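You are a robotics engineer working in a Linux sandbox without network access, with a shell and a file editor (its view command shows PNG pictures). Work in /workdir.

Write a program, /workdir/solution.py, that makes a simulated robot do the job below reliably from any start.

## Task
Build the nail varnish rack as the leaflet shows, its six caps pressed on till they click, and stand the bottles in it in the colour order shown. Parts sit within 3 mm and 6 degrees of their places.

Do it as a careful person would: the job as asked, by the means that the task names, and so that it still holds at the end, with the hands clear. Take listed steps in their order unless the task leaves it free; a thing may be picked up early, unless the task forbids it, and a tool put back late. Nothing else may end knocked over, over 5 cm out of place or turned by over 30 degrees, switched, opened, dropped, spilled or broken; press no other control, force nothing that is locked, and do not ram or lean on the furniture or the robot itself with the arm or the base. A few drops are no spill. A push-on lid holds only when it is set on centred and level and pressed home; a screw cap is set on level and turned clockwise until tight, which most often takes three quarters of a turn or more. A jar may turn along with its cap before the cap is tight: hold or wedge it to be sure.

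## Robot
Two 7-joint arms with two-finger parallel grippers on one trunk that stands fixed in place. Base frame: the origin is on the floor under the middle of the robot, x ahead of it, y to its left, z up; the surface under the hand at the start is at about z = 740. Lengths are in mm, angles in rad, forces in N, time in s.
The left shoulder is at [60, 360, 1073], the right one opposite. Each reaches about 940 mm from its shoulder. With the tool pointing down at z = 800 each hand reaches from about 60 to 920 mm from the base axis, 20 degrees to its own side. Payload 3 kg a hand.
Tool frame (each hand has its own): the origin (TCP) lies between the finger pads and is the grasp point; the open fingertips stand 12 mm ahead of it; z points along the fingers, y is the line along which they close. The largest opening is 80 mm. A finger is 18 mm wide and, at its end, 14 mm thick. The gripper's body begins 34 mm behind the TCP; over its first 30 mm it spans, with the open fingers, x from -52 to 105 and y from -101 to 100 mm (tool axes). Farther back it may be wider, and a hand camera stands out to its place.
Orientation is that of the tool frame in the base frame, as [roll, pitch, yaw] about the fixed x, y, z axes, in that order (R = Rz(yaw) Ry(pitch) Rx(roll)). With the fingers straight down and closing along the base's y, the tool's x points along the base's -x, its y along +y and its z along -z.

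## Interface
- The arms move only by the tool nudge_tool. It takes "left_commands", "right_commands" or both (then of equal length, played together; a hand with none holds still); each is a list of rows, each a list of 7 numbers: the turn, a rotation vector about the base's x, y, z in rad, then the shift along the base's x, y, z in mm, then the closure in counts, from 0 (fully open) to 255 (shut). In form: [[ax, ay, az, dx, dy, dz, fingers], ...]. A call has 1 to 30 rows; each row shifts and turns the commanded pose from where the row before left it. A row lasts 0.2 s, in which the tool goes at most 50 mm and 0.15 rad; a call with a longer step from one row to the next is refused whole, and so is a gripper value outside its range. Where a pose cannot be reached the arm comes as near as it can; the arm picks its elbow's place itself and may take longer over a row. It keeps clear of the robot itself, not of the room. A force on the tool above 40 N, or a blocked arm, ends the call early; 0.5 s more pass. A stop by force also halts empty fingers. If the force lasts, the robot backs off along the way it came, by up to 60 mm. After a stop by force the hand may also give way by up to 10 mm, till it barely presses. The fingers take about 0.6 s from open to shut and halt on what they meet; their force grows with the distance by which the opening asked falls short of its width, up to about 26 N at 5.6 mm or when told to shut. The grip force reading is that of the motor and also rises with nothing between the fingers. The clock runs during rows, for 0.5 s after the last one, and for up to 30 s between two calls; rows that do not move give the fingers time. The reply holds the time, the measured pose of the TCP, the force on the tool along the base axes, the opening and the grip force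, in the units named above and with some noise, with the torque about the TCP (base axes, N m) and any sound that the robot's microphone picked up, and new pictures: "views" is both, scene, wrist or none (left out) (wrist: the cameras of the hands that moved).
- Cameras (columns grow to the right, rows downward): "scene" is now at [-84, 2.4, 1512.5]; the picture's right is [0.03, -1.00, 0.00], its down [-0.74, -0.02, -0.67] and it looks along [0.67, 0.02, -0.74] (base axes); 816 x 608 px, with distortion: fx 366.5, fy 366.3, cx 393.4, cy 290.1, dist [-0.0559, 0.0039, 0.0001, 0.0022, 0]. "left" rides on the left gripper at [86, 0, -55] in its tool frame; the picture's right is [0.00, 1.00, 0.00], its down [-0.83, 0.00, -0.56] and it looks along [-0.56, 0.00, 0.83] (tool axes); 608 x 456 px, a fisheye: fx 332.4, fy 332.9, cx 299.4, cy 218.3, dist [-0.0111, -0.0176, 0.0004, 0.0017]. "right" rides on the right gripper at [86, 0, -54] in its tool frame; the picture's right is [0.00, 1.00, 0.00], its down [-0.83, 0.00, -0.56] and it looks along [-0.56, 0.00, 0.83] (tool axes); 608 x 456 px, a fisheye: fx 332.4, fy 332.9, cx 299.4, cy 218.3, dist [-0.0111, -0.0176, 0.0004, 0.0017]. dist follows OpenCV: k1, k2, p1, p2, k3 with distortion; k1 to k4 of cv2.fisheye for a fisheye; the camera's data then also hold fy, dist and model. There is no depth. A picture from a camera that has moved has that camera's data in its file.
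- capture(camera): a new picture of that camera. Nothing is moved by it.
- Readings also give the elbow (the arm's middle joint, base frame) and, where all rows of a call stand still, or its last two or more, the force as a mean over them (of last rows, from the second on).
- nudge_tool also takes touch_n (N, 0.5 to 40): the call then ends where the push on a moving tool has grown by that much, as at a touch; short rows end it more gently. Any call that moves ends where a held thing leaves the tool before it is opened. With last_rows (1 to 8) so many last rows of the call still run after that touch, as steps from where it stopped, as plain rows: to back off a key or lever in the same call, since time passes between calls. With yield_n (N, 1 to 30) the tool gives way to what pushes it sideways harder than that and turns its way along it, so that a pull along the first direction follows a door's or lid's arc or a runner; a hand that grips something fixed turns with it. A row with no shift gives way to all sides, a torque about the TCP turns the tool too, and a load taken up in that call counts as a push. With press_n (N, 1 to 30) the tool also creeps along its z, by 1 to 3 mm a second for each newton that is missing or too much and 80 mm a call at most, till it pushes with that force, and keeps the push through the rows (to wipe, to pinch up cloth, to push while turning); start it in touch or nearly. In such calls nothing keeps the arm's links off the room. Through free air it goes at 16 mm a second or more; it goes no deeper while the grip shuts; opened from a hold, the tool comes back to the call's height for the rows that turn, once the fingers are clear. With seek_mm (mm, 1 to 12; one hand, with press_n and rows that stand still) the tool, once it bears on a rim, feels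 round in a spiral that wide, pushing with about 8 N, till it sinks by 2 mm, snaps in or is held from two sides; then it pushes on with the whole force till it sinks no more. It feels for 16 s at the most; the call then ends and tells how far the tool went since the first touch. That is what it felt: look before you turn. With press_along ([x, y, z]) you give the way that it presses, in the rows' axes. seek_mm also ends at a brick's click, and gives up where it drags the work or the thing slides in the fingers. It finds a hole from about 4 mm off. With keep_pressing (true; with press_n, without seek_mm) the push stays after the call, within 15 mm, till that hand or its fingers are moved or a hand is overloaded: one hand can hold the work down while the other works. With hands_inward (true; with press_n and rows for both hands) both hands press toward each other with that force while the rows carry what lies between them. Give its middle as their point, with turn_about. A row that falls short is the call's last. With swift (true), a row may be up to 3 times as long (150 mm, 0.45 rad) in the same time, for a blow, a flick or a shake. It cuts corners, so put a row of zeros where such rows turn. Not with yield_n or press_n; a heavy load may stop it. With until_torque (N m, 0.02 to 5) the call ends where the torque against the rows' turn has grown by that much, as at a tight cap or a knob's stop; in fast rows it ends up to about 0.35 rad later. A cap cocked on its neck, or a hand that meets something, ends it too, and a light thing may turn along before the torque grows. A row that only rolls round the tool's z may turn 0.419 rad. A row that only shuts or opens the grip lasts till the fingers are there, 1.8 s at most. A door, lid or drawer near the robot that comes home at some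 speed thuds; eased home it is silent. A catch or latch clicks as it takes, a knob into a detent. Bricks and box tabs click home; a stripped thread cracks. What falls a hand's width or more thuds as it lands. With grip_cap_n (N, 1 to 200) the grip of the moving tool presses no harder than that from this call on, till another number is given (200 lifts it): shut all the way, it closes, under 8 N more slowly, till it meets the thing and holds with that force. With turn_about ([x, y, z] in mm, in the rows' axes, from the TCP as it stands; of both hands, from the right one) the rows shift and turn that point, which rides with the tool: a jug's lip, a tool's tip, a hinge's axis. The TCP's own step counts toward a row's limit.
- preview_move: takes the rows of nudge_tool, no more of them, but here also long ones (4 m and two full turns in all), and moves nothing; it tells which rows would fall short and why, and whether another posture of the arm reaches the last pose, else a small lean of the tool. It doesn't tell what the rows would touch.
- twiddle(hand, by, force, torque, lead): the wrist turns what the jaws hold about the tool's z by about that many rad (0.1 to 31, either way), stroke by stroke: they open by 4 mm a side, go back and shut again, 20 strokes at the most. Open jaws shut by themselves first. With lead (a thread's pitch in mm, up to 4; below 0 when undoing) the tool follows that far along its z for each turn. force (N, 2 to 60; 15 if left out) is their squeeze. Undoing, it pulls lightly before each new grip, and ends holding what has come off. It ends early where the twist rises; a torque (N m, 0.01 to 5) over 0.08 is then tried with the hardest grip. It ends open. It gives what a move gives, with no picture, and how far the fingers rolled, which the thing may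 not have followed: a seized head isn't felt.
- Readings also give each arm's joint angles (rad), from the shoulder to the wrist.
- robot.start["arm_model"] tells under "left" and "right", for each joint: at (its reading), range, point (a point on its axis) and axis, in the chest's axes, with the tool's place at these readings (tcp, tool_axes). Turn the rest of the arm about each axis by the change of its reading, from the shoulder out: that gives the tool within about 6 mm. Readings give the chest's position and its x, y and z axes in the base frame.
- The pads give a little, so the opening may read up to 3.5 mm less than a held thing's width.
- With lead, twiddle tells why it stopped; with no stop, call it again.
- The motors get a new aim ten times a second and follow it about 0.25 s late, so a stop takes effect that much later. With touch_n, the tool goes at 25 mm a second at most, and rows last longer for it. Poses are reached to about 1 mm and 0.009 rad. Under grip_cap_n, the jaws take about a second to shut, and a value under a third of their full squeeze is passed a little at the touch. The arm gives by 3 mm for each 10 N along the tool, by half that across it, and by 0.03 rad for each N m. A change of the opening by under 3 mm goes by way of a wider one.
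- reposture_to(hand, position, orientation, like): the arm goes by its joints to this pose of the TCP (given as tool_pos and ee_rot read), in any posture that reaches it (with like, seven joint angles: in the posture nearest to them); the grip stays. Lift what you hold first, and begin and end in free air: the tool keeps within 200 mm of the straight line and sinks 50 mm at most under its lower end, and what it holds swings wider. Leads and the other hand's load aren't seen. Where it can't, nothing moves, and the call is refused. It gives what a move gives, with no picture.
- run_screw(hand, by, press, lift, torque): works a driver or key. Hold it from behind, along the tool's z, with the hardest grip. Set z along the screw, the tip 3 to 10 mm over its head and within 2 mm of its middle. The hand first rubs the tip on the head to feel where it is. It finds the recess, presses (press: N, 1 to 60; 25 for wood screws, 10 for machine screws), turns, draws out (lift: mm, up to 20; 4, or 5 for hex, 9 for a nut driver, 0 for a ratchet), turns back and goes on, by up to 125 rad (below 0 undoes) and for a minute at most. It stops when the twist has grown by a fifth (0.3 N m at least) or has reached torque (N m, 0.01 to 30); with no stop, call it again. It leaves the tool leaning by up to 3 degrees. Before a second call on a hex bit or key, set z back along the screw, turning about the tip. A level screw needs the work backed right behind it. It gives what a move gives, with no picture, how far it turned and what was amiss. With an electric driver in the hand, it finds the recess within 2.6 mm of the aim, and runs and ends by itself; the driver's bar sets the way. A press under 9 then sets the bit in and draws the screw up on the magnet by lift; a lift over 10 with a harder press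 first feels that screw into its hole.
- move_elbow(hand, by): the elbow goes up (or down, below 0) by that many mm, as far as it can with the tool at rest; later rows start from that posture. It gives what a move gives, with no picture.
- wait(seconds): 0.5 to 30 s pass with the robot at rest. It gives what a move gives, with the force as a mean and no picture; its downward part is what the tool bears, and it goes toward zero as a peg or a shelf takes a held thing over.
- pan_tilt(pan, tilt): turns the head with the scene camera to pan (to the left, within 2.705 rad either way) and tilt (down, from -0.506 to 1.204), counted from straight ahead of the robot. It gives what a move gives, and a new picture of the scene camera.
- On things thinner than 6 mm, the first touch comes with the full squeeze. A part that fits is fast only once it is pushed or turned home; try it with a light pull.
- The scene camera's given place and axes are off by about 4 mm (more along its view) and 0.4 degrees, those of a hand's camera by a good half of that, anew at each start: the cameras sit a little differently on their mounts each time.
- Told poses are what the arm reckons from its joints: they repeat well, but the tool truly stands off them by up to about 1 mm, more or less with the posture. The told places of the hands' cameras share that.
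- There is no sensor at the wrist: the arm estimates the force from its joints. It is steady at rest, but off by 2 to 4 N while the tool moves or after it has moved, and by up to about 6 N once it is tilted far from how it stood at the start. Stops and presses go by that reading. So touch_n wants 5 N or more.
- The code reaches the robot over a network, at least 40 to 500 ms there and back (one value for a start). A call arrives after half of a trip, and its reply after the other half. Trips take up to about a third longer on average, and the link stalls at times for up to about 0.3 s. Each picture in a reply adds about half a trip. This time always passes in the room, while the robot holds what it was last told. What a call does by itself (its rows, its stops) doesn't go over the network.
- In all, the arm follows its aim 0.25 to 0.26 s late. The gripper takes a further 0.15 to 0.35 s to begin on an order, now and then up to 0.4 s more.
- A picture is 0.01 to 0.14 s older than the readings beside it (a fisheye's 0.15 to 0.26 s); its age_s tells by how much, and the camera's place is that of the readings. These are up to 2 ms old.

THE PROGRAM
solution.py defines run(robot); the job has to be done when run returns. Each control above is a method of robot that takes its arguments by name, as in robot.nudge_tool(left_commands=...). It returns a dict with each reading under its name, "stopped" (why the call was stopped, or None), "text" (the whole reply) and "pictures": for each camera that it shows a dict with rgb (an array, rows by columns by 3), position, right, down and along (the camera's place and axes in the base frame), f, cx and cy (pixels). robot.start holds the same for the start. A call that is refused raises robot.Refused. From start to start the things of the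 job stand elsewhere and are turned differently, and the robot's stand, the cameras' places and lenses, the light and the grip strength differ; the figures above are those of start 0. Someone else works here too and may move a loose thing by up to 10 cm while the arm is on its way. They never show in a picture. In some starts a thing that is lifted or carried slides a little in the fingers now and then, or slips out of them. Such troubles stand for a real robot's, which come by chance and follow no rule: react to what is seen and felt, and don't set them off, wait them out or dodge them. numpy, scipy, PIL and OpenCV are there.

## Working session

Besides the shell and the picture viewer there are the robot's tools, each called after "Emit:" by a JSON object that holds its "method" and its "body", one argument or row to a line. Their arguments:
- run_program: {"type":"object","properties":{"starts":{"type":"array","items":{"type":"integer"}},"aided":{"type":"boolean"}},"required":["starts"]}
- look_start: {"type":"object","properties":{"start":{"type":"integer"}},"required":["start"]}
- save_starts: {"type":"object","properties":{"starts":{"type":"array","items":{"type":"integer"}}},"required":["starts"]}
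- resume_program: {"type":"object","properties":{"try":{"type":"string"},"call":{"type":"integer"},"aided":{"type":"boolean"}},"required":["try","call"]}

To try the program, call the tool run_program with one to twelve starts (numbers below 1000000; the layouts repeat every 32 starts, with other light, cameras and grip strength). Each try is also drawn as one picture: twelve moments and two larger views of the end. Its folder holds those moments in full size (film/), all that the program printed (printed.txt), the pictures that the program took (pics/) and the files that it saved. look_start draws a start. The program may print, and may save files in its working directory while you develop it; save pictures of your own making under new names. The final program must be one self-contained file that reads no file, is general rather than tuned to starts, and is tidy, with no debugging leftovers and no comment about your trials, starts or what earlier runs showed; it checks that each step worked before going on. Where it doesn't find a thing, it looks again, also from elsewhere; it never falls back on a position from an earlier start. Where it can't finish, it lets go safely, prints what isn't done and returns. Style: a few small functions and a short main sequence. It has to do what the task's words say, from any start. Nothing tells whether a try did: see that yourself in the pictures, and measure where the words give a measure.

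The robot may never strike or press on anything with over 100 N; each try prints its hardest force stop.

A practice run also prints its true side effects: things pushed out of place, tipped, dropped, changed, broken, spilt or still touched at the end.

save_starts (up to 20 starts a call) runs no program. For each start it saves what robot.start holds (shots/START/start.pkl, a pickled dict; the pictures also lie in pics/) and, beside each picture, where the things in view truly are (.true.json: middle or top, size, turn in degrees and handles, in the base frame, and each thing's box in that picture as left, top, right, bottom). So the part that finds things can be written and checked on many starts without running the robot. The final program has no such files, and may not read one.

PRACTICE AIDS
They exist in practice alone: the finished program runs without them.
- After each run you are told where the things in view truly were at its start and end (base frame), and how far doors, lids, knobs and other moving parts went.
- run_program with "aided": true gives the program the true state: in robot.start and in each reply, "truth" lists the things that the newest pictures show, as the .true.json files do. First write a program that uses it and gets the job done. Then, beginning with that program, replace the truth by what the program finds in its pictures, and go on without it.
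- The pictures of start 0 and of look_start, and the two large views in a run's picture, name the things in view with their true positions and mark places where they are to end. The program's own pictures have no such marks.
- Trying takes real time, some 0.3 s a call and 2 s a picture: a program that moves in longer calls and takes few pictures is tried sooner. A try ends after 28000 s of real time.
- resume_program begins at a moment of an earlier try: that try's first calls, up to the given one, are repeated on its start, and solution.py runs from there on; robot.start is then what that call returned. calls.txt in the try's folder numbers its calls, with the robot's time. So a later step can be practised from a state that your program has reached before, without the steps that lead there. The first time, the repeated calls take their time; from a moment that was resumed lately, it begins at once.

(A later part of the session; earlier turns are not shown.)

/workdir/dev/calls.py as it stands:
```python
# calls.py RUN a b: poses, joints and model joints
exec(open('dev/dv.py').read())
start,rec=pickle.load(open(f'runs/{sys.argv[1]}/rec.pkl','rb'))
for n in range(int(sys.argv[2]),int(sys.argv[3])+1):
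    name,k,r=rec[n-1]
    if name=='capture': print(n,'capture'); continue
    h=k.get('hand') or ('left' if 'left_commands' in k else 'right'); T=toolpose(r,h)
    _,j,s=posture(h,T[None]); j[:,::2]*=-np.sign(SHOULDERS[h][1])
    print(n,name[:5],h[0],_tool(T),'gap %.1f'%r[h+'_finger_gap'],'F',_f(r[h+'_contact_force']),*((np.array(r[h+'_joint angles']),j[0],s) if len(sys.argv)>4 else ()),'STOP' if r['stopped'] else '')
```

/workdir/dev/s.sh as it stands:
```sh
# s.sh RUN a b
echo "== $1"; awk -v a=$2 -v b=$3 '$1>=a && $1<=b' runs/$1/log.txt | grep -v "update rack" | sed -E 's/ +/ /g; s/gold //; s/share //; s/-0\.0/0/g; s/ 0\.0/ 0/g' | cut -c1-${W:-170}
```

Emit:
{"method": "run_program", "body": {
  "starts": [149,157,106,109,110,113,115,121,123,112,100,108],
  "aided": true
}}

```text
start 149: the program ran to its end; ended at 1694 s after 810 calls; force stops 0; side effects: none; picture: runs/015_start149/film.png
truly, at the start (base frame, mm): rack base middle [730.0, 57.0, 757.0], turned 95.0 degrees; stepped rack side middle [738.0, -78.0, 798.0], turned -90.0 degrees; stepped rack side middle [738.0, -124.0, 798.0], turned -90.0 degrees; rack shelf middle [549.0, 330.0, 752.0], turned -160.0 degrees; red varnish bottle middle [706.0, -340.0, 778.0], turned 168.0 degrees; orange varnish bottle middle [497.0, -200.0, 778.0], turned -125.0 degrees; yellow varnish bottle middle [853.0, 9.0, 784.0], turned -100.0 degrees; rack shelf middle [688.0, 335.0, 752.0], turned -90.0 degrees; green varnish bottle middle [569.0, 12.0, 784.0], turned 11.0 degrees; teal varnish bottle middle [601.0, -39.0, 784.0], turned -168.0 degrees; blue varnish bottle middle [858.0, -294.0, 784.0], turned -66.0 degrees; rack shelf middle [770.0, 335.0, 752.0], turned -90.0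 degrees; purple varnish bottle middle [840.0, -392.0, 778.0], turned -104.0 degrees; pink varnish bottle middle [443.0, 10.0, 778.0], turned -24.0 degrees; white varnish bottle middle [938.0, -167.0, 755.0], turned 92.0 degrees; gold end cap middle [739.0, 478.0, 747.0], turned -100.0 degrees
truly, at the end (base frame, mm): rack base middle [731.0, 57.0, 757.0], turned 95.0 degrees; stepped rack side middle [723.0, 144.0, 808.0], turned -85.0 degrees; stepped rack side middle [739.0, -31.0, 808.0], turned -85.0 degrees; rack shelf middle [686.0, 52.0, 788.0], turned 95.0 degrees; red varnish bottle middle [681.0, 100.0, 824.0], turned -156.0 degrees; orange varnish bottle middle [686.0, 52.0, 824.0], turned -90.0 degrees; yellow varnish bottle middle [691.0, 5.0, 824.0], turned -66.0 degrees; rack shelf middle [732.0, 57.0, 816.0], turned -85.0 degrees; green varnish bottle middle [727.0, 105.0, 852.0], turned 17.0 degrees; teal varnish bottle middle [732.0, 57.0, 852.0], turned 151.0 degrees; blue varnish bottle middle [736.0, 9.0, 852.0], turned -16.0 degrees; rack shelf middle [778.0, 61.0, 844.0], turned -85.0 degrees; purple varnish bottle middle [773.0, 109.0, 880.0], turned -9.0 degrees; pink varnish bottle middle [777.0, 61.0, 880.0], turned -19.0 degrees; white varnish bottle middle [782.0, 13.0, 880.0], turned 166.0 degrees; gold end cap middle [739.0, -31.0, 830.0], turned 9.0 degrees
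call 142 Trouble: the shelf can't be set down as it is held.
call 410 Trouble: the fingers missed the gold cap.
call 721 Trouble: the white bottle slipped out of the fingers.
call 810 The rack is built and filled.
real 2502 cpu 349

start 157: the program ran to its end; ended at 1351 s after 809 calls; force stops 2, the hardest at 40 N; side effects: none; picture: runs/015_start157/film.png
truly, at the start (base frame, mm): rack base middle [464.0, -10.0, 756.0], turned 9.0 degrees; stepped rack side middle [690.0, -85.0, 798.0], turned -89.0 degrees; stepped rack side middle [691.0, -131.0, 798.0], turned -89.0 degrees; rack shelf middle [554.0, 437.0, 752.0], turned 99.0 degrees; red varnish bottle middle [578.0, -369.0, 778.0], turned -159.0 degrees; orange varnish bottle middle [885.0, -9.0, 755.0], turned -85.0 degrees; yellow varnish bottle middle [642.0, 44.0, 784.0], turned 125.0 degrees; rack shelf middle [630.0, 326.0, 752.0], turned -89.0 degrees; green varnish bottle middle [672.0, -269.0, 784.0], turned 101.0 degrees; teal varnish bottle middle [460.0, -245.0, 755.0], turned 93.0 degrees; blue varnish bottle middle [668.0, -394.0, 778.0], turned -20.0 degrees; rack shelf middle [712.0, 328.0, 752.0], turned -89.0 degrees; purple varnish bottle middle [814.0, -286.0, 784.0], turned -162.0 degrees; pink varnish bottle middle [651.0, -14.0, 784.0], turned 157.0 degrees; white varnish bottle middle [641.0, -191.0, 784.0], turned 42.0 degrees; gold end cap middle [790.0, 167.0, 753.0], turned 112.0 degrees
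truly, at the end (base frame, mm): rack base middle [387.0, -1.0, 751.0], turned 9.0 degrees; stepped rack side middle [474.0, 13.0, 802.0], turned -171.0 degrees; stepped rack side middle [300.0, -15.0, 802.0], turned -171.0 degrees; rack shelf middle [386.0, -1.0, 810.0], turned 9.0 degrees; red varnish bottle middle [427.0, 52.0, 818.0], turned -105.0 degrees; orange varnish bottle middle [380.0, 45.0, 818.0], turned 120.0 degrees; yellow varnish bottle middle [332.0, 37.0, 818.0], turned 119.0 degrees; rack shelf middle [394.0, -47.0, 838.0], turned 9.0 degrees; green varnish bottle middle [434.0, 6.0, 846.0], turned 140.0 degrees; teal varnish bottle middle [385.0, -1.0, 846.0], turned 161.0 degrees; blue varnish bottle middle [340.0, -9.0, 846.0], turned 34.0 degrees; rack shelf middle [380.0, 44.0, 782.0], turned 9.0 degrees; purple varnish bottle middle [440.0, -39.0, 874.0], turned -109.0 degrees; pink varnish bottle middle [394.0, -46.0, 874.0], turned 151.0 degrees; white varnish bottle middle [346.0, -54.0, 874.0], turned 80.0 degrees; gold end cap middle [293.0, 31.0, 796.0], turned 11.0 degrees
call 70 Trouble: the base is stuck.
call 154 Trouble: the left arm was stopped in row 1 (left hand): the force on the tool passed its limit at 40 N (the readings are from after the stop); the commanded pose is now the measured one.
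call 809 The rack is built and filled.
real 2201 cpu 317

start 106: the program ran to its end; ended at 1331 s after 747 calls; force stops 0; side effects: none; picture: runs/015_start106/film.png
truly, at the start (base frame, mm): rack base middle [688.0, 25.0, 757.0], turned -90.0 degrees; stepped rack side middle [688.0, -128.0, 798.0], turned -90.0 degrees; stepped rack side middle [688.0, -174.0, 798.0], turned -90.0 degrees; rack shelf middle [521.0, 108.0, 752.0], turned -113.0 degrees; red varnish bottle middle [897.0, -44.0, 778.0], turned 52.0 degrees; orange varnish bottle middle [793.0, -307.0, 784.0], turned 60.0 degrees; yellow varnish bottle middle [456.0, -110.0, 778.0], turned -177.0 degrees; rack shelf middle [607.0, 374.0, 752.0], turned -110.0 degrees; green varnish bottle middle [800.0, -364.0, 784.0], turned 127.0 degrees; teal varnish bottle middle [710.0, -445.0, 778.0], turned 154.0 degrees; blue varnish bottle middle [883.0, -107.0, 778.0], turned 21.0 degrees; rack shelf middle [720.0, 285.0, 752.0], turned -90.0 degrees; purple varnish bottle middle [671.0, -217.0, 784.0], turned 12.0 degrees; pink varnish bottle middle [563.0, -148.0, 784.0], turned 87.0 degrees; white varnish bottle middle [397.0, -179.0, 778.0], turned 9.0 degrees; gold end cap middle [729.0, 421.0, 748.0], turned -8.0 degrees
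truly, at the end (base frame, mm): rack base middle [688.0, 25.0, 757.0], turned -90.0 degrees; stepped rack side middle [688.0, 113.0, 808.0], turned -90.0 degrees; stepped rack side middle [688.0, -63.0, 808.0], turned -90.0 degrees; rack shelf middle [734.0, 25.0, 844.0], turned -90.0 degrees; red varnish bottle middle [643.0, 73.0, 824.0], turned 171.0 degrees; orange varnish bottle middle [643.0, 25.0, 824.0], turned 134.0 degrees; yellow varnish bottle middle [642.0, -23.0, 824.0], turned -162.0 degrees; rack shelf middle [642.0, 25.0, 788.0], turned 90.0 degrees; green varnish bottle middle [689.0, 73.0, 852.0], turned 157.0 degrees; teal varnish bottle middle [688.0, 25.0, 852.0], turned -146.0 degrees; blue varnish bottle middle [689.0, -23.0, 852.0], turned 142.0 degrees; rack shelf middle [689.0, 25.0, 816.0], turned -90.0 degrees; purple varnish bottle middle [735.0, 72.0, 880.0], turned 175.0 degrees; pink varnish bottle middle [734.0, 25.0, 880.0], turned 102.0 degrees; white varnish bottle middle [735.0, -23.0, 880.0], turned -67.0 degrees; gold end cap middle [734.0, 113.0, 858.0], turned 51.0 degrees
call 140 Trouble: the shelf slipped out of the fingers.
call 354 Trouble: the gold cap can't be set down as it is held.
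call 747 The rack is built and filled.
real 2249 cpu 335

start 109: the program ran to its end; ended at 1096 s after 578 calls; force stops 0; side effects: none; picture: runs/015_start109/film.png
truly, at the start (base frame, mm): rack base middle [688.0, 125.0, 757.0], turned -90.0 degrees; stepped rack side middle [688.0, -28.0, 798.0], turned -90.0 degrees; stepped rack side middle [688.0, -74.0, 798.0], turned -90.0 degrees; rack shelf middle [429.0, 396.0, 746.0], turned -85.0 degrees; red varnish bottle middle [687.0, -160.0, 784.0], turned 131.0 degrees; orange varnish bottle middle [423.0, 1.0, 778.0], turned -41.0 degrees; yellow varnish bottle middle [591.0, -338.0, 755.0], turned 2.0 degrees; rack shelf middle [547.0, 392.0, 752.0], turned -84.0 degrees; green varnish bottle middle [879.0, -77.0, 755.0], turned 94.0 degrees; teal varnish bottle middle [753.0, -170.0, 784.0], turned -132.0 degrees; blue varnish bottle middle [812.0, -262.0, 784.0], turned 54.0 degrees; rack shelf middle [720.0, 385.0, 752.0], turned -90.0 degrees; purple varnish bottle middle [591.0, -77.0, 784.0], turned 93.0 degrees; pink varnish bottle middle [686.0, -354.0, 778.0], turned -30.0 degrees; white varnish bottle middle [441.0, -38.0, 755.0], turned 91.0 degrees; gold end cap middle [812.0, 215.0, 753.0], turned -78.0 degrees
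truly, at the end (base frame, mm): rack base middle [688.0, 125.0, 757.0], turned -90.0 degrees; stepped rack side middle [688.0, 213.0, 808.0], turned -90.0 degrees; stepped rack side middle [688.0, 37.0, 808.0], turned -90.0 degrees; rack shelf middle [490.0, 402.0, 746.0], turned -89.0 degrees; red varnish bottle middle [687.0, -160.0, 784.0], turned 131.0 degrees; orange varnish bottle middle [423.0, 1.0, 778.0], turned -41.0 degrees; yellow varnish bottle middle [591.0, -338.0, 755.0], turned 2.0 degrees; rack shelf middle [688.0, 124.0, 816.0], turned -90.0 degrees; green varnish bottle middle [879.0, -77.0, 755.0], turned 94.0 degrees; teal varnish bottle middle [753.0, -170.0, 784.0], turned -132.0 degrees; blue varnish bottle middle [812.0, -262.0, 784.0], turned 54.0 degrees; rack shelf middle [642.0, 125.0, 788.0], turned -90.0 degrees; purple varnish bottle middle [591.0, -77.0, 784.0], turned 93.0 degrees; pink varnish bottle middle [686.0, -354.0, 778.0], turned -30.0 degrees; white varnish bottle middle [441.0, -38.0, 755.0], turned 91.0 degrees; gold end cap middle [448.0, 130.0, 747.0], turned -124.0 degrees
call 162 Trouble: the shelf slipped out of the fingers.
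call 224 Trouble: the shelf slipped out of the fingers.
call 261 Trouble: the fingers missed the shelf.
call 339 Trouble: the fingers missed the shelf.
call 417 Trouble: the fingers missed the shelf.
call 495 Trouble: the fingers missed the shelf.
call 574 Trouble: the fingers missed the shelf.
call 578 Not fitted: shelf, gold cap, gold cap, gold cap, gold cap, gold cap, gold cap, red bottle, orange bottle, yellow bottle, green bottle, teal bottle, blue bottle, purple bottle, pink bottle, white bottle
real 2229 cpu 493

start 110: the program ran to its end; ended at 3858 s after 2105 calls; force stops 0; side effects: none; picture: runs/015_start110/film.png
truly, at the start (base frame, mm): rack base middle [688.0, 25.0, 757.0], turned -90.0 degrees; stepped rack side middle [688.0, -128.0, 798.0], turned -90.0 degrees; stepped rack side middle [688.0, -174.0, 798.0], turned -90.0 degrees; rack shelf middle [482.0, 139.0, 751.0], turned 48.0 degrees; red varnish bottle middle [737.0, -266.0, 784.0], turned 175.0 degrees; orange varnish bottle middle [834.0, -430.0, 778.0], turned 31.0 degrees; yellow varnish bottle middle [886.0, -187.0, 755.0], turned -92.0 degrees; rack shelf middle [638.0, 285.0, 752.0], turned -90.0 degrees; green varnish bottle middle [430.0, -205.0, 778.0], turned 149.0 degrees; teal varnish bottle middle [782.0, -319.0, 784.0], turned -11.0 degrees; blue varnish bottle middle [889.0, -136.0, 755.0], turned -93.0 degrees; rack shelf middle [720.0, 285.0, 752.0], turned -90.0 degrees; purple varnish bottle middle [939.0, -216.0, 778.0], turned -76.0 degrees; pink varnish bottle middle [371.0, -352.0, 778.0], turned 56.0 degrees; white varnish bottle middle [807.0, -53.0, 784.0], turned -92.0 degrees; gold end cap middle [747.0, 520.0, 747.0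], turned 73.0 degrees
truly, at the end (base frame, mm): rack base middle [688.0, 25.0, 757.0], turned -90.0 degrees; stepped rack side middle [689.0, 113.0, 808.0], turned -90.0 degrees; stepped rack side middle [689.0, -63.0, 808.0], turned -90.0 degrees; rack shelf middle [735.0, 24.0, 844.0], turned -90.0 degrees; red varnish bottle middle [642.0, 74.0, 824.0], turned -171.0 degrees; orange varnish bottle middle [643.0, 24.0, 824.0], turned -30.0 degrees; yellow varnish bottle middle [886.0, -187.0, 755.0], turned -92.0 degrees; rack shelf middle [642.0, 25.0, 788.0], turned -90.0 degrees; green varnish bottle middle [438.0, 200.0, 778.0], turned 179.0 degrees; teal varnish bottle middle [357.0, 61.0, 778.0], turned 34.0 degrees; blue varnish bottle middle [889.0, -136.0, 755.0], turned -93.0 degrees; rack shelf middle [688.0, 24.0, 816.0], turned -90.0 degrees; purple varnish bottle middle [697.0, 320.0, 784.0], turned 164.0 degrees; pink varnish bottle middle [371.0, -352.0, 778.0], turned 56.0 degrees; white varnish bottle middle [457.0, -190.0, 778.0], turned 103.0 degrees; gold end cap middle [643.0, 113.0, 802.0], turned 58.0 degrees
call 369 Trouble: there is no way to fit the gold cap.
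call 711 Trouble: there is no way to fit the yellow bottle.
call 952 Trouble: there is no way to fit the yellow bottle.
call 1244 Trouble: there is no way to fit the yellow bottle.
call 1528 Trouble: there is no way to fit the yellow bottle.
call 1819 Trouble: there is no way to fit the yellow bottle.
call 2101 Trouble: there is no way to fit the yellow bottle.
call 2105 Not fitted: yellow bottle, green bottle, teal bottle, blue bottle, purple bottle, pink bottle, white bottle
real 4712 cpu 933

start 113: the program ran to its end; ended at 1140 s after 665 calls; force stops 0; side effects: none; picture: runs/015_start113/film.png
truly, at the start (base frame, mm): rack base middle [520.0, -55.0, 757.0], turned 9.0 degrees; stepped rack side middle [688.0, -228.0, 798.0], turned -90.0 degrees; stepped rack side middle [688.0, -274.0, 798.0], turned -90.0 degrees; rack shelf middle [503.0, 266.0, 752.0], turned -32.0 degrees; red varnish bottle middle [536.0, -292.0, 784.0], turned -115.0 degrees; orange varnish bottle middle [717.0, -181.0, 784.0], turned -45.0 degrees; yellow varnish bottle middle [900.0, -56.0, 778.0], turned 2.0 degrees; rack shelf middle [638.0, 185.0, 752.0], turned -90.0 degrees; green varnish bottle middle [939.0, -214.0, 778.0], turned -70.0 degrees; teal varnish bottle middle [810.0, -427.0, 784.0], turned -12.0 degrees; blue varnish bottle middle [586.0, -449.0, 784.0], turned -134.0 degrees; rack shelf middle [720.0, 185.0, 752.0], turned -90.0 degrees; purple varnish bottle middle [552.0, -223.0, 784.0], turned 38.0 degrees; pink varnish bottle middle [830.0, -488.0, 778.0], turned -119.0 degrees; white varnish bottle middle [540.0, -527.0, 778.0], turned 156.0 degrees; gold end cap middle [533.0, 127.0, 753.0], turned -94.0 degrees
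truly, at the end (base frame, mm): rack base middle [595.0, -43.0, 757.0], turned 9.0 degrees; stepped rack side middle [682.0, -30.0, 808.0], turned -171.0 degrees; stepped rack side middle [508.0, -56.0, 808.0], turned -171.0 degrees; rack shelf middle [594.0, -42.0, 816.0], turned -172.0 degrees; red varnish bottle middle [636.0, 10.0, 824.0], turned -91.0 degrees; orange varnish bottle middle [587.0, 4.0, 824.0], turned -96.0 degrees; yellow varnish bottle middle [540.0, -3.0, 824.0], turned -169.0 degrees; rack shelf middle [602.0, -88.0, 844.0], turned 8.0 degrees; green varnish bottle middle [642.0, -35.0, 852.0], turned -118.0 degrees; teal varnish bottle middle [595.0, -41.0, 852.0], turned 42.0 degrees; blue varnish bottle middle [547.0, -50.0, 852.0], turned -65.0 degrees; rack shelf middle [588.0, 3.0, 788.0], turned 8.0 degrees; purple varnish bottle middle [649.0, -82.0, 880.0], turned 17.0 degrees; pink varnish bottle middle [602.0, -87.0, 880.0], turned -170.0 degrees; white varnish bottle middle [555.0, -95.0, 880.0], turned -135.0 degrees; gold end cap middle [508.0, -56.0, 830.0], turned -73.0 degrees
call 212 Trouble: the shelf slipped out of the fingers.
call 665 The rack is built and filled.
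real 1980 cpu 304

start 115: the program ran to its end; ended at 1360 s after 808 calls; force stops 0; side effects: none; picture: runs/015_start115/film.png
truly, at the start (base frame, mm): rack base middle [756.0, -51.0, 757.0], turned -9.0 degrees; stepped rack side middle [738.0, -178.0, 798.0], turned -90.0 degrees; stepped rack side middle [738.0, -224.0, 798.0], turned -90.0 degrees; rack shelf middle [548.0, 301.0, 752.0], turned -10.0 degrees; red varnish bottle middle [829.0, -281.0, 784.0], turned 62.0 degrees; orange varnish bottle middle [848.0, -214.0, 784.0], turned 130.0 degrees; yellow varnish bottle middle [943.0, -294.0, 778.0], turned -13.0 degrees; rack shelf middle [448.0, 55.0, 746.0], turned 105.0 degrees; green varnish bottle middle [628.0, -232.0, 784.0], turned 30.0 degrees; teal varnish bottle middle [512.0, -186.0, 755.0], turned 75.0 degrees; blue varnish bottle middle [693.0, -519.0, 778.0], turned 129.0 degrees; rack shelf middle [770.0, 235.0, 752.0], turned -90.0 degrees; purple varnish bottle middle [615.0, -451.0, 778.0], turned 105.0 degrees; pink varnish bottle middle [591.0, -129.0, 784.0], turned -142.0 degrees; white varnish bottle middle [497.0, -215.0, 778.0], turned -162.0 degrees; gold end cap middle [854.0, 82.0, 753.0], turned -111.0 degrees
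truly, at the end (base frame, mm): rack base middle [688.0, -39.0, 757.0], turned -9.0 degrees; stepped rack side middle [775.0, -54.0, 808.0], turned -9.0 degrees; stepped rack side middle [602.0, -25.0, 808.0], turned -9.0 degrees; rack shelf middle [688.0, -40.0, 816.0], turned -9.0 degrees; red varnish bottle middle [633.0, -77.0, 824.0], turned 83.0 degrees; orange varnish bottle middle [681.0, -85.0, 824.0], turned -15.0 degrees; yellow varnish bottle middle [728.0, -93.0, 824.0], turned 97.0 degrees; rack shelf middle [681.0, -85.0, 788.0], turned 171.0 degrees; green varnish bottle middle [641.0, -32.0, 852.0], turned 51.0 degrees; teal varnish bottle middle [689.0, -41.0, 852.0], turned -15.0 degrees; blue varnish bottle middle [737.0, -47.0, 852.0], turned 180.0 degrees; rack shelf middle [697.0, 5.0, 844.0], turned -9.0 degrees; purple varnish bottle middle [649.0, 13.0, 880.0], turned 156.0 degrees; pink varnish bottle middle [696.0, 6.0, 880.0], turned -136.0 degrees; white varnish bottle middle [743.0, -2.0, 880.0], turned -141.0 degrees; gold end cap middle [594.0, -71.0, 802.0], turned 150.0 degrees
call 439 Trouble: the cap didn't click.
call 808 The rack is built and filled.
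real 2164 cpu 273

start 121: the program ran to its end; ended at 1524 s after 775 calls; force stops 0; side effects: none; picture: runs/015_start121/film.png
truly, at the start (base frame, mm): rack base middle [853.0, -11.0, 756.0], turned -3.0 degrees; stepped rack side middle [688.0, -128.0, 798.0], turned -90.0 degrees; stepped rack side middle [688.0, -174.0, 798.0], turned -90.0 degrees; rack shelf middle [491.0, 272.0, 751.0], turned 171.0 degrees; red varnish bottle middle [750.0, -335.0, 784.0], turned 47.0 degrees; orange varnish bottle middle [515.0, -456.0, 778.0], turned -91.0 degrees; yellow varnish bottle middle [880.0, -306.0, 755.0], turned -88.0 degrees; rack shelf middle [638.0, 285.0, 752.0], turned -90.0 degrees; green varnish bottle middle [584.0, -114.0, 784.0], turned 53.0 degrees; teal varnish bottle middle [459.0, -350.0, 755.0], turned 93.0 degrees; blue varnish bottle middle [519.0, -248.0, 784.0], turned 24.0 degrees; rack shelf middle [650.0, 67.0, 752.0], turned 64.0 degrees; purple varnish bottle middle [457.0, -37.0, 755.0], turned 84.0 degrees; pink varnish bottle middle [571.0, -234.0, 784.0], turned -66.0 degrees; white varnish bottle middle [653.0, -285.0, 784.0], turned -78.0 degrees; gold end cap middle [808.0, 427.0, 747.0], turned 169.0 degrees
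truly, at the end (base frame, mm): rack base middle [696.0, -6.0, 757.0], turned -2.0 degrees; stepped rack side middle [784.0, -9.0, 808.0], turned -2.0 degrees; stepped rack side middle [608.0, -4.0, 808.0], turned -2.0 degrees; rack shelf middle [695.0, -53.0, 788.0], turned 179.0 degrees; red varnish bottle middle [647.0, -51.0, 824.0], turned 75.0 degrees; orange varnish bottle middle [695.0, -52.0, 824.0], turned -49.0 degrees; yellow varnish bottle middle [743.0, -54.0, 824.0], turned -2.0 degrees; rack shelf middle [696.0, -7.0, 816.0], turned -2.0 degrees; green varnish bottle middle [648.0, -5.0, 852.0], turned 66.0 degrees; teal varnish bottle middle [696.0, -8.0, 852.0], turned 172.0 degrees; blue varnish bottle middle [744.0, -9.0, 852.0], turned 52.0 degrees; rack shelf middle [697.0, 39.0, 844.0], turned -2.0 degrees; purple varnish bottle middle [650.0, 42.0, 880.0], turned -149.0 degrees; pink varnish bottle middle [697.0, 39.0, 880.0], turned -38.0 degrees; white varnish bottle middle [744.0, 37.0, 880.0], turned -50.0 degrees; gold end cap middle [786.0, 37.0, 858.0], turned 152.0 degrees
call 775 The rack is built and filled.
real 2216 cpu 260

start 123: the program ran to its end; ended at 1368 s after 688 calls; force stops 0; side effects: none; picture: runs/015_start123/film.png
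truly, at the start (base frame, mm): rack base middle [688.0, 25.0, 757.0], turned -90.0 degrees; stepped rack side middle [688.0, -128.0, 798.0], turned -90.0 degrees; stepped rack side middle [688.0, -174.0, 798.0], turned -90.0 degrees; rack shelf middle [454.0, 60.0, 746.0], turned 66.0 degrees; red varnish bottle middle [806.0, -78.0, 784.0], turned -132.0 degrees; orange varnish bottle middle [819.0, -461.0, 778.0], turned -40.0 degrees; yellow varnish bottle middle [690.0, -438.0, 755.0], turned 4.0 degrees; rack shelf middle [566.0, 312.0, 752.0], turned 110.0 degrees; green varnish bottle middle [879.0, 46.0, 755.0], turned 90.0 degrees; teal varnish bottle middle [792.0, -334.0, 784.0], turned -2.0 degrees; blue varnish bottle middle [408.0, -304.0, 778.0], turned -33.0 degrees; rack shelf middle [720.0, 285.0, 752.0], turned -90.0 degrees; purple varnish bottle middle [473.0, -289.0, 778.0], turned -46.0 degrees; pink varnish bottle middle [859.0, -276.0, 778.0], turned -172.0 degrees; white varnish bottle middle [881.0, -169.0, 755.0], turned -91.0 degrees; gold end cap middle [671.0, 289.0, 753.0], turned 109.0 degrees
truly, at the end (base frame, mm): rack base middle [688.0, 25.0, 757.0], turned -90.0 degrees; stepped rack side middle [688.0, -63.0, 808.0], turned -90.0 degrees; stepped rack side middle [689.0, 113.0, 808.0], turned -90.0 degrees; rack shelf middle [689.0, 25.0, 816.0], turned 90.0 degrees; red varnish bottle middle [643.0, 73.0, 824.0], turned -117.0 degrees; orange varnish bottle middle [643.0, 25.0, 824.0], turned 5.0 degrees; yellow varnish bottle middle [643.0, -23.0, 824.0], turned 147.0 degrees; rack shelf middle [643.0, 26.0, 788.0], turned 90.0 degrees; green varnish bottle middle [689.0, 72.0, 852.0], turned -38.0 degrees; teal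 varnish bottle middle [689.0, 25.0, 852.0], turned 43.0 degrees; blue varnish bottle middle [689.0, -22.0, 852.0], turned -93.0 degrees; rack shelf middle [735.0, 25.0, 844.0], turned -90.0 degrees; purple varnish bottle middle [736.0, 73.0, 880.0], turned 118.0 degrees; pink varnish bottle middle [735.0, 26.0, 880.0], turned -127.0 degrees; white varnish bottle middle [735.0, -23.0, 880.0], turned -87.0 degrees; gold end cap middle [734.0, -63.0, 858.0], turned 153.0 degrees
call 42 Trouble: the green bottle slipped out of the fingers.
call 688 The rack is built and filled.
real 2000 cpu 239

start 112: the program ran to its end; ended at 1296 s after 803 calls; force stops 0; side effects: none; picture: runs/015_start112/film.png
truly, at the start (base frame, mm): rack base middle [783.0, 60.0, 757.0], turned -91.0 degrees; stepped rack side middle [738.0, -78.0, 798.0], turned -90.0 degrees; stepped rack side middle [738.0, -124.0, 798.0], turned -90.0 degrees; rack shelf middle [543.0, 350.0, 751.0], turned -131.0 degrees; red varnish bottle middle [503.0, 98.0, 778.0], turned -66.0 degrees; orange varnish bottle middle [864.0, -269.0, 784.0], turned 81.0 degrees; yellow varnish bottle middle [755.0, -304.0, 784.0], turned -31.0 degrees; rack shelf middle [688.0, 335.0, 752.0], turned -90.0 degrees; green varnish bottle middle [439.0, -167.0, 778.0], turned 119.0 degrees; teal varnish bottle middle [703.0, -337.0, 778.0], turned 81.0 degrees; blue varnish bottle middle [513.0, 10.0, 778.0], turned -13.0 degrees; rack shelf middle [770.0, 335.0, 752.0], turned -90.0 degrees; purple varnish bottle middle [543.0, -363.0, 778.0], turned -103.0 degrees; pink varnish bottle middle [894.0, -139.0, 778.0], turned -32.0 degrees; white varnish bottle middle [918.0, 138.0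, 778.0], turned -155.0 degrees; gold end cap middle [831.0, 540.0, 747.0], turned 44.0 degrees
truly, at the end (base frame, mm): rack base middle [737.0, 61.0, 757.0], turned -91.0 degrees; stepped rack side middle [739.0, 149.0, 808.0], turned -91.0 degrees; stepped rack side middle [736.0, -27.0, 808.0], turned -91.0 degrees; rack shelf middle [783.0, 61.0, 844.0], turned 89.0 degrees; red varnish bottle middle [692.0, 110.0, 824.0], turned -53.0 degrees; orange varnish bottle middle [692.0, 62.0, 824.0], turned 125.0 degrees; yellow varnish bottle middle [691.0, 14.0, 824.0], turned 12.0 degrees; rack shelf middle [692.0, 62.0, 788.0], turned -91.0 degrees; green varnish bottle middle [738.0, 110.0, 852.0], turned -47.0 degrees; teal varnish bottle middle [738.0, 61.0, 852.0], turned 109.0 degrees; blue varnish bottle middle [737.0, 12.0, 852.0], turned -14.0 degrees; rack shelf middle [737.0, 61.0, 816.0], turned -91.0 degrees; purple varnish bottle middle [784.0, 110.0, 880.0], turned 120.0 degrees; pink varnish bottle middle [784.0, 61.0, 880.0], turned -3.0 degrees; white varnish bottle middle [782.0, 13.0, 880.0], turned 10.0 degrees; gold end cap middle [739.0, 149.0, 830.0], turned 28.0 degrees
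call 228 Trouble: the shelf isn't where it was.
call 803 The rack is built and filled.
real 2226 cpu 310

start 100: the program ran to its end; ended at 1098 s after 670 calls; force stops 0; side effects: none; picture: runs/015_start100/film.png
truly, at the start (base frame, mm): rack base middle [688.0, 125.0, 757.0], turned -90.0 degrees; stepped rack side middle [688.0, -28.0, 798.0], turned -90.0 degrees; stepped rack side middle [688.0, -74.0, 798.0], turned -90.0 degrees; rack shelf middle [484.0, 208.0, 751.0], turned 2.0 degrees; red varnish bottle middle [792.0, -269.0, 784.0], turned -44.0 degrees; orange varnish bottle middle [455.0, -99.0, 755.0], turned 86.0 degrees; yellow varnish bottle middle [675.0, -139.0, 784.0], turned 28.0 degrees; rack shelf middle [638.0, 385.0, 752.0], turned -90.0 degrees; green varnish bottle middle [869.0, 116.0, 778.0], turned -79.0 degrees; teal varnish bottle middle [797.0, -43.0, 784.0], turned -157.0 degrees; blue varnish bottle middle [862.0, -135.0, 778.0], turned 25.0 degrees; rack shelf middle [720.0, 385.0, 752.0], turned -90.0 degrees; purple varnish bottle middle [553.0, -325.0, 755.0], turned 3.0 degrees; pink varnish bottle middle [578.0, 44.0, 784.0], turned -3.0 degrees; white varnish bottle middle [582.0, -333.0, 778.0], turned 47.0 degrees; gold end cap middle [805.0, 562.0, 747.0], turned -109.0 degrees
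truly, at the end (base frame, mm): rack base middle [688.0, 125.0, 757.0], turned -90.0 degrees; stepped rack side middle [689.0, 213.0, 808.0], turned -90.0 degrees; stepped rack side middle [689.0, 37.0, 808.0], turned -90.0 degrees; rack shelf middle [643.0, 124.0, 788.0], turned -90.0 degrees; red varnish bottle middle [643.0, 172.0, 824.0], turned 31.0 degrees; orange varnish bottle middle [642.0, 125.0, 824.0], turned 2.0 degrees; yellow varnish bottle middle [642.0, 76.0, 824.0], turned 58.0 degrees; rack shelf middle [735.0, 124.0, 844.0], turned -90.0 degrees; green varnish bottle middle [689.0, 173.0, 852.0], turned 86.0 degrees; teal varnish bottle middle [688.0, 124.0, 852.0], turned -97.0 degrees; blue varnish bottle middle [688.0, 77.0, 852.0], turned 160.0 degrees; rack shelf middle [689.0, 125.0, 816.0], turned -90.0 degrees; purple varnish bottle middle [734.0, 171.0, 880.0], turned -128.0 degrees; pink varnish bottle middle [735.0, 124.0, 880.0], turned -58.0 degrees; white varnish bottle middle [735.0, 76.0, 880.0], turned 92.0 degrees; gold end cap middle [689.0, 37.0, 830.0], turned -109.0 degrees
call 534 Trouble: the purple bottle isn't where it was.
call 670 The rack is built and filled.
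real 1890 cpu 234

start 108: the program ran to its end; ended at 1102 s after 535 calls; force stops 0; side effects: none; picture: runs/015_start108/film.png
truly, at the start (base frame, mm): rack base middle [681.0, 149.0, 757.0], turned 95.0 degrees; stepped rack side middle [683.0, -33.0, 798.0], turned -90.0 degrees; stepped rack side middle [683.0, -79.0, 798.0], turned -90.0 degrees; rack shelf middle [454.0, 384.0, 746.0], turned 77.0 degrees; red varnish bottle middle [832.0, -237.0, 778.0], turned 122.0 degrees; orange varnish bottle middle [845.0, -57.0, 778.0], turned -60.0 degrees; yellow varnish bottle middle [526.0, -48.0, 784.0], turned -132.0 degrees; rack shelf middle [636.0, 380.0, 752.0], turned -90.0 degrees; green varnish bottle middle [903.0, 94.0, 778.0], turned 67.0 degrees; teal varnish bottle middle [615.0, -371.0, 778.0], turned -131.0 degrees; blue varnish bottle middle [703.0, -218.0, 784.0], turned 178.0 degrees; rack shelf middle [718.0, 379.0, 752.0], turned -90.0 degrees; purple varnish bottle middle [706.0, -331.0, 778.0], turned 119.0 degrees; pink varnish bottle middle [526.0, 13.0, 784.0], turned -90.0 degrees; white varnish bottle middle [784.0, -158.0, 784.0], turned -57.0 degrees; gold end cap middle [646.0, 524.0, 747.0], turned 107.0 degrees
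truly, at the end (base frame, mm): rack base middle [681.0, 149.0, 757.0], turned 95.0 degrees; stepped rack side middle [678.0, 152.0, 761.0], turned -76.0 degrees; stepped rack side middle [673.0, 236.0, 808.0], turned -85.0 degrees; rack shelf middle [454.0, 384.0, 746.0], turned 77.0 degrees; red varnish bottle middle [832.0, -237.0, 778.0], turned 122.0 degrees; orange varnish bottle middle [845.0, -57.0, 778.0], turned -60.0 degrees; yellow varnish bottle middle [526.0, -48.0, 784.0], turned -132.0 degrees; rack shelf middle [636.0, 380.0, 752.0], turned -90.0 degrees; green varnish bottle middle [903.0, 94.0, 778.0], turned 67.0 degrees; teal varnish bottle middle [615.0, -371.0, 778.0], turned -131.0 degrees; blue varnish bottle middle [703.0, -218.0, 784.0], turned 178.0 degrees; rack shelf middle [718.0, 379.0, 752.0], turned -90.0 degrees; purple varnish bottle middle [706.0, -331.0, 778.0], turned 119.0 degrees; pink varnish bottle middle [526.0, 13.0, 784.0], turned -90.0 degrees; white varnish bottle middle [784.0, -158.0, 784.0], turned -57.0 degrees; gold end cap middle [646.0, 524.0, 747.0], turned 107.0 degrees
call 44 Trouble: the side slipped out of the fingers.
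call 148 Trouble: the side isn't where it was.
call 226 Trouble: the side isn't where it was.
call 295 Trouble: no side is in sight.
call 368 Trouble: the side isn't where it was.
call 447 Trouble: there is no way to fit the side.
call 531 Trouble: the fingers missed the side.
call 535 Not fitted: side, shelf, shelf, shelf, gold cap, gold cap, gold cap, gold cap, gold cap, gold cap, red bottle, orange bottle, yellow bottle, green bottle, teal bottle, blue bottle, purple bottle, pink bottle, white bottle
real 2657 cpu 891
```

```bash
cd /workdir; W=150 bash dev/s.sh 015_start109 138 340 | grep -vE "> touch|build|update|check_seat|find_rack"; python3 dev/calls.py 015_start109 158 162;  python3 dev/calls.py 015_start109 260 261; cat dev/pics.py
```

```text
== 015_start109
145 fit check_hold shelf 1 0.79 [-0.1 0 0.3] [0.3 -0.2 -0.3] at [641.6 124.3 819.0] T1 ERR [-0.3 -0.6 -0.5] T1 yaw -0.6
145 fit aim base 3 0.64 [-1.0 -1.0 -0.5] [0.0 0 -0.3] at [687.4 124.3 745.1] T0 ERR [-0.6 -0.7 -0.9] T0 yaw -0.2
147 lower short 0.1 off [0.1 -0.2] F [-0.4 0 0.6] gap 43.6
150 transfer shelf left SEAT cost 3.4 w44 [547.9 391.1 761.2] tilt 0 yaw -84 -> [687.8 124.3 825.5] tilt 0 yaw -90
155 fit examine shelf 1 0.68 [-1.0 0.2 0.6] [0.1 0.7 0.1] at [546.9 391.3 745.2] T0 ERR [-0.1 -0.7 -0.3] T0 yaw -0.3
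155 fit examine shelf 1 0.85 [-0.1 0.1 0] [0.0 0 -0.1] at [546.8 391.4 745.2] T0 ERR [-0.2 -0.6 -0.3] T0 yaw -0.4
162 > heard: thud stopped (left hand): the held thing left the tool; the commanded pose is now the measured one
162 PRINT Trouble: the shelf slipped out of the fingers.
191 transfer shelf left SEAT cost 4.8 w44 [595.9 284.2 760.9] tilt 0 yaw -84 -> [688.1 76.6 824.4] tilt 0 yaw -90
196 fit examine shelf 1 0.54 [-3.0 0.7 1.0] [0 0 -2.2] at [588.1 332.6 747.8] T0 ERR [0.0 -0.4 -3.7] T3 yaw -0.3
196 fit examine shelf 1 0.42 [0.2 0.1 0] [0.0 0 0.3] at [588.3 332.6 747.9] T0 ERR [0.3 -0.3 -3.6] T3 yaw +0.1
206 fit check_hold shelf 1 0.78 [0.1 0.1 -2.2] [-0.1 -2.8 0.2] at [688.2 124.0 848.6] T3 ERR [0.2 -0.7 -0.9] T3 yaw -0.2
206 fit aim base 4 0.78 [-0.8 -0.1 -1.8] [0.0 0 -0.1] at [687.2 124.2 744.4] T0 ERR [-0.8 -0.7 -1.6] T0 yaw -0.1
209 lower short 0.9 off [0.7 -0.7] F [-1.3 0.1 0] gap 43.6
212 transfer shelf left SEAT cost 4.4 w44 [429.3 395.5 753.2] tilt 0 yaw -85 -> [733.6 124.0 850.8] tilt 0 yaw -90
218 fit examine shelf 1 0.65 [-0.6 0.2 0.2] [0.1 0 0] at [428.6 395.7 739.4] T0 ERR [-0.4 -0.3 -0.1] T0 yaw -0.4
218 fit examine shelf 1 0.81 [-0.3 0.1 -0.1] [0.0 0 -0.1] at [428.4 395.7 739.4] T0 ERR [-0.6 -0.3 -0.1] T0 yaw -0.5
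224 > stopped in row 5 (left hand): the held thing left the tool; the commanded pose is now the measured one
224 PRINT Trouble: the shelf slipped out of the fingers.
252 transfer shelf left SEAT cost 5.5 w21 [490.5 424.7 757.0] tilt -0 yaw 2 -> [734.6 147.7 855.0] tilt 0 yaw 0
257 fit examine shelf 1 0.74 [-0.3 0.8 0.1] [0.0 0 0] at [491.0 401.5 739.1] T0 ERR [0 -0.5 -0.4] T0 yaw -0.2
257 fit examine shelf 1 0.79 [-0.1 0.4 0.1] [0 0 0] at [490.9 401.9 739.2] T0 ERR [-0.1 -0.1 -0.3] T0 yaw -0.2
261 PRINT Trouble: the fingers missed the shelf.
329 transfer shelf left SEAT cost 7.2 w21 [491.6 377.0 757.0] tilt 0 yaw 2 -> [734.1 100.4 856.3] tilt -0 yaw -0
335 fit examine shelf 1 0.74 [0.1 0.7 0.4] [-0.1 0 0] at [491.0 401.7 739.4] T0 ERR [0 -0.3 -0.1] T0 yaw -0.3
335 fit examine shelf 1 0.85 [0.1 0 -0.1] [0 0 0] at [491.1 401.7 739.2] T0 ERR [0.1 -0.3 -0.3] T0 yaw -0.3
339 PRINT Trouble: the fingers missed the shelf.
158 nudge l [547.0 391.4 762.0] tilt 0 yaw -84 gap 55.5 F [-2.2 0.1 -1.7] 
159 nudge l [547.0 391.5 762.1] tilt 0 yaw -84 gap 43.5 F [-1.9 1.0 -0.9] 
160 nudge l [546.8 391.6 777.4] tilt 0 yaw -84 gap 43.5 F [-0.5 -0.6 -0.8] 
161 nudge l [547.3 391.1 879.3] tilt 0 yaw -84 gap 43.5 F [-0.5 0.4 -1.8] 
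162 repos l [617.3 257.8 880.1] tilt 0 yaw -87 gap 0.0 F [0.2 -0.6 -0.6] STOP
260 nudge l [490.4 425.9 757.0] tilt -0 yaw 2 gap 32.5 F [-0.2 0.6 1.0] 
261 nudge l [490.4 425.9 756.9] tilt -0 yaw 1 gap 15.0 F [-0.5 1.7 0.1] 
# usage: [K=scale] pics.py RUN a-b c [RUN2 d-e ...] : pictures of these calls (numbered as in calls.txt / log.txt)
import sys,glob,cv2,os; sys.path.insert(0,'/workdir/dev')
from cam0 import tile
ims=[]; k=float(os.environ.get('K',.6))
for rng in sys.argv[1:]:
  if 'start' in rng:
    calls=[int(l.split()[0]) for l in open(f'/workdir/runs/{rng}/calls.txt') if 'capture' in l]
    files=sorted(glob.glob(f'/workdir/runs/{rng}/pics/*.png'),key=lambda f:int(os.path.basename(f).split('_')[0]))[3:]; continue
  a,b=(list(map(int,rng.split('-')))*2)[:2]
  for c,f in zip(calls,files):
    if a<=c<=b:
        im=cv2.imread(f); im=cv2.resize(im[::-1,::-1] if 'scene' not in f else im,(int(608*k),int(456*k)),interpolation=cv2.INTER_AREA); im=(255*(im/255.)**.75).astype('uint8'); cv2.putText(im,str(c),(30,14),0,.5,(0,0,255)); ims.append(im)
cv2.imwrite('/workdir/pics/a.png',tile(ims,min(len(ims),int(2.7/k))))
```

```bash
cd /workdir && W=150 bash dev/s.sh 015_start108 28 535 | grep -vE "> touch|build|update|check_seat|find_rack|fit aim|find_mat|lower|check_hold"; grep -o -E "^[0-9]+ +update rack [0-9]+ missing \[[^]]*\]|; side [^;]*" runs/015_start108/log.txt | tr '\n' ' '; python3 dev/calls.py 015_start108 530 531; K=0.6 python3 dev/pics.py 015_start108 148 226 368 527-528
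```

```text
== 015_start108
29 transfer side left SEAT cost 3.8 w10 [716.9 -32.9 824.7] tilt 0 yaw -0 -> [707.3 239.6 836.1] tilt 0 yaw 5
37 fit examine side 1 0.68 [0.0 -0.5 0.3] [0.0 -0.1 0.1] at [684.0 -33.2 745.0] T0 ERR [0.9 -0.2 -1.0] T0 yaw -0.2
37 fit examine side 1 0.69 [0.0 -0.2 0] [0.0 0 -0.2] at [684.1 -33.4 745.0] T0 ERR [1.0 -0.4 -1.0] T0 yaw -0.4
44 PRINT Trouble: the side slipped out of the fingers.
73 transfer side left SEAT cost 3.6 w10 [716.3 -79.2 825.0] tilt -10 yaw 180 -> [706.6 239.4 835.9] tilt -10 yaw -175
80 fit examine side 1 0.74 [-0.1 -0.1 0.2] [0 0 0] at [684.1 -79.1 745.2] T0 ERR [0.9 -0.1 -0.8] T0 yaw -0.4
80 fit examine side 1 0.73 [-1.5 0.1 0] [0 0 -0.1] at [682.6 -79.0 745.2] T0 ERR [-0.6 0 -0.8] T0 yaw -0.5
119 transfer cap left aside cost 8.8 w16 [565.8 189.6 764.0] tilt -30 yaw -90 -> [389.8 116.6 758.7] tilt -30 yaw -30
126 fit examine cap 1 0.50 [-1.3 -0.1 0.5] [0.0 0 0] at [564.4 196.2 745.8] T0 
126 fit examine cap 1 0.62 [-0.2 0.1 0] [0.6 0 0] at [564.3 196.4 745.9] T1 
126 fit examine cap 1 0.62 [0 0 0] [0 0 0] at [564.3 196.4 745.9] T1 
142 fit examine cap 1 0.75 [-0.1 -0.1 0] [0 0 0] at [384.5 119.9 740.0] T0 
142 fit examine cap 1 0.75 [0 0 0] [-0.1 0 0] at [384.5 119.9 740.0] T0 
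142 fit examine cap 1 0.75 [0 0 0] [0 0 0] at [384.5 119.9 740.0] T0 
142 transfer side left relay cost 24.7 w46 [579.8 150.9 764.2] tilt -3 yaw 178 -> [372.8 23.8 757.9] tilt 0 yaw -135
148 fit examine side 1 0.30 [0.3 0.4 0.8] [0.5 -1.5 0.2] at [511.5 106.5 749.5] T85 ERR [-114.7 -46.9 -7.2] T90 yaw +74.3
148 fit examine side 1 0.14 [0.5 0 0] [0 0 -0.2] at [512.0 106.7 749.5] T85 ERR [-114.2 -46.9 -7.2] T90 yaw +74.1
148 PRINT Trouble: the side isn't where it was.
221 transfer side left relay cost 25.2 w46 [537.3 438.0 760.7] tilt -2 yaw 89 -> [415.2 23.8 760.9] tilt 0 yaw -45
226 fit examine side 1 0.36 [0.6 0.7 -3.4] [0 1.1 0.6] at [585.1 505.5 741.0] T88 ERR [-88.1 217.5 -65.1] T0 yaw -5.1
226 fit examine side 1 0.34 [2.8 -3.4 0] [0.0 0 -1.7] at [587.5 498.3 745.8] T88 ERR [-87.2 210.3 -60.2] T0 yaw -6.8
226 PRINT Trouble: the side isn't where it was.
295 PRINT Trouble: no side is in sight.
368 fit examine side 1 0.49 [0.3 -0.1 -1.9] [1.0 1.8 -0.1] at [591.9 505.1 740.2] T89 ERR [-82.1 217.1 -67.1] T0 yaw -6.0
368 fit examine side 1 0.37 [-0.8 -2.9 0] [0 0 -0.2] at [586.3 502.3 747.4] T89 ERR [-87.9 214.4 -59.9] T0 yaw -6.3
368 PRINT Trouble: the side isn't where it was.
445 fit examine side 1 0.44 [-0.6 0.3 -0.6] [0.1 0 0.3] at [680.1 40.5 750.1] T89 ERR [-2.6 -59.7 -10.2] T90 yaw -8.8
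445 fit examine side 1 0.48 [-0.3 3.3 0] [0 0 -0.2] at [679.6 43.8 750.1] T89 ERR [-2.9 -56.4 -10.2] T90 yaw -9.0
447 fit examine side 1 0.40 [0.2 -0.4 0.1] [0.0 0 0.1] at [679.8 43.4 750.2] T89 ERR [-2.7 -56.8 -10.1] T90 yaw -9.0
447 fit examine side 1 0.46 [0.1 -0.3 0] [0 0 -0.1] at [679.9 43.1 750.2] T89 ERR [-2.6 -57.1 -10.0] T90 yaw -9.0
447 PRINT Trouble: there is no way to fit the side.
524 fit examine side 1 0.45 [1.1 -0.6 1.6] [-1.1 0 0.6] at [586.2 504.0 742.1] T90 ERR [-87.2 216.0 -66.1] T0 yaw -5.5
524 fit examine side 1 0.49 [1.5 -1.3 0] [0 0 0] at [585.7 502.8 744.8] T90 ERR [-87.7 214.8 -63.4] T0 yaw -5.4
524 transfer side left relay cost 25.3 w46 [539.1 435.0 760.1] tilt -0 yaw -90 -> [372.8 -63.8 760.9] tilt 0 yaw -45
527 fit examine side 1 0.72 [0.7 2.0 -3.8] [-0.8 0.4 0.2] at [586.2 504.8 740.3] T89 ERR [-87.0 216.8 -67.2] T0 yaw -5.2
527 fit examine side 1 0.48 [2.0 -1.5 0] [0.0 0 0] at [586.9 505.2 743.9] T89 ERR [-86.3 217.2 -63.6] T0 yaw -5.2
531 PRINT Trouble: the fingers missed the side.
535 PRINT Not fitted: side, shelf, shelf, shelf, cap, gold cap, gold cap, gold cap, gold cap, gold cap, red bottle, orange bottle, yellow bottle, gree
29   update rack 1 missing [] ; side 684,-79,797 0.70 ; side 684,-33,797 0.66 73   update rack 1 missing [] ; side 684,-79,797 0.72 ; side 563,105,753 T87 0.43 177   update rack 2 missing [('side', '')] 221   update rack 2 missing [] ; side 584,453,746 T88 0.77 253   update rack 2 missing [] ; side 491,-175,800 T31 0.49 295   update rack 2 missing [('side', '')] 321   update rack 2 missing [] ; side 589,453,743 T87 0.27 363   update rack 2 missing [] ; side 591,453,743 T88 0.46 395   update rack 2 missing [] ; side 492,-136,798 T29 0.54 439   update rack 2 missing [] ; side 676,92,751 T89 0.49 475   update rack 2 missing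 [] ; side 711,141,748 T92 0.51 519   update rack 2 missing [] ; side 585,453,740 T91 0.29 530 nudge l [539.1 438.5 759.9] tilt 1 yaw -90 gap 52.0 F [0.6 -0.4 1.1] 
531 nudge l [539.2 438.5 759.9] tilt 1 yaw -90 gap 0.0 F [1.2 0.3 1.5] 
```

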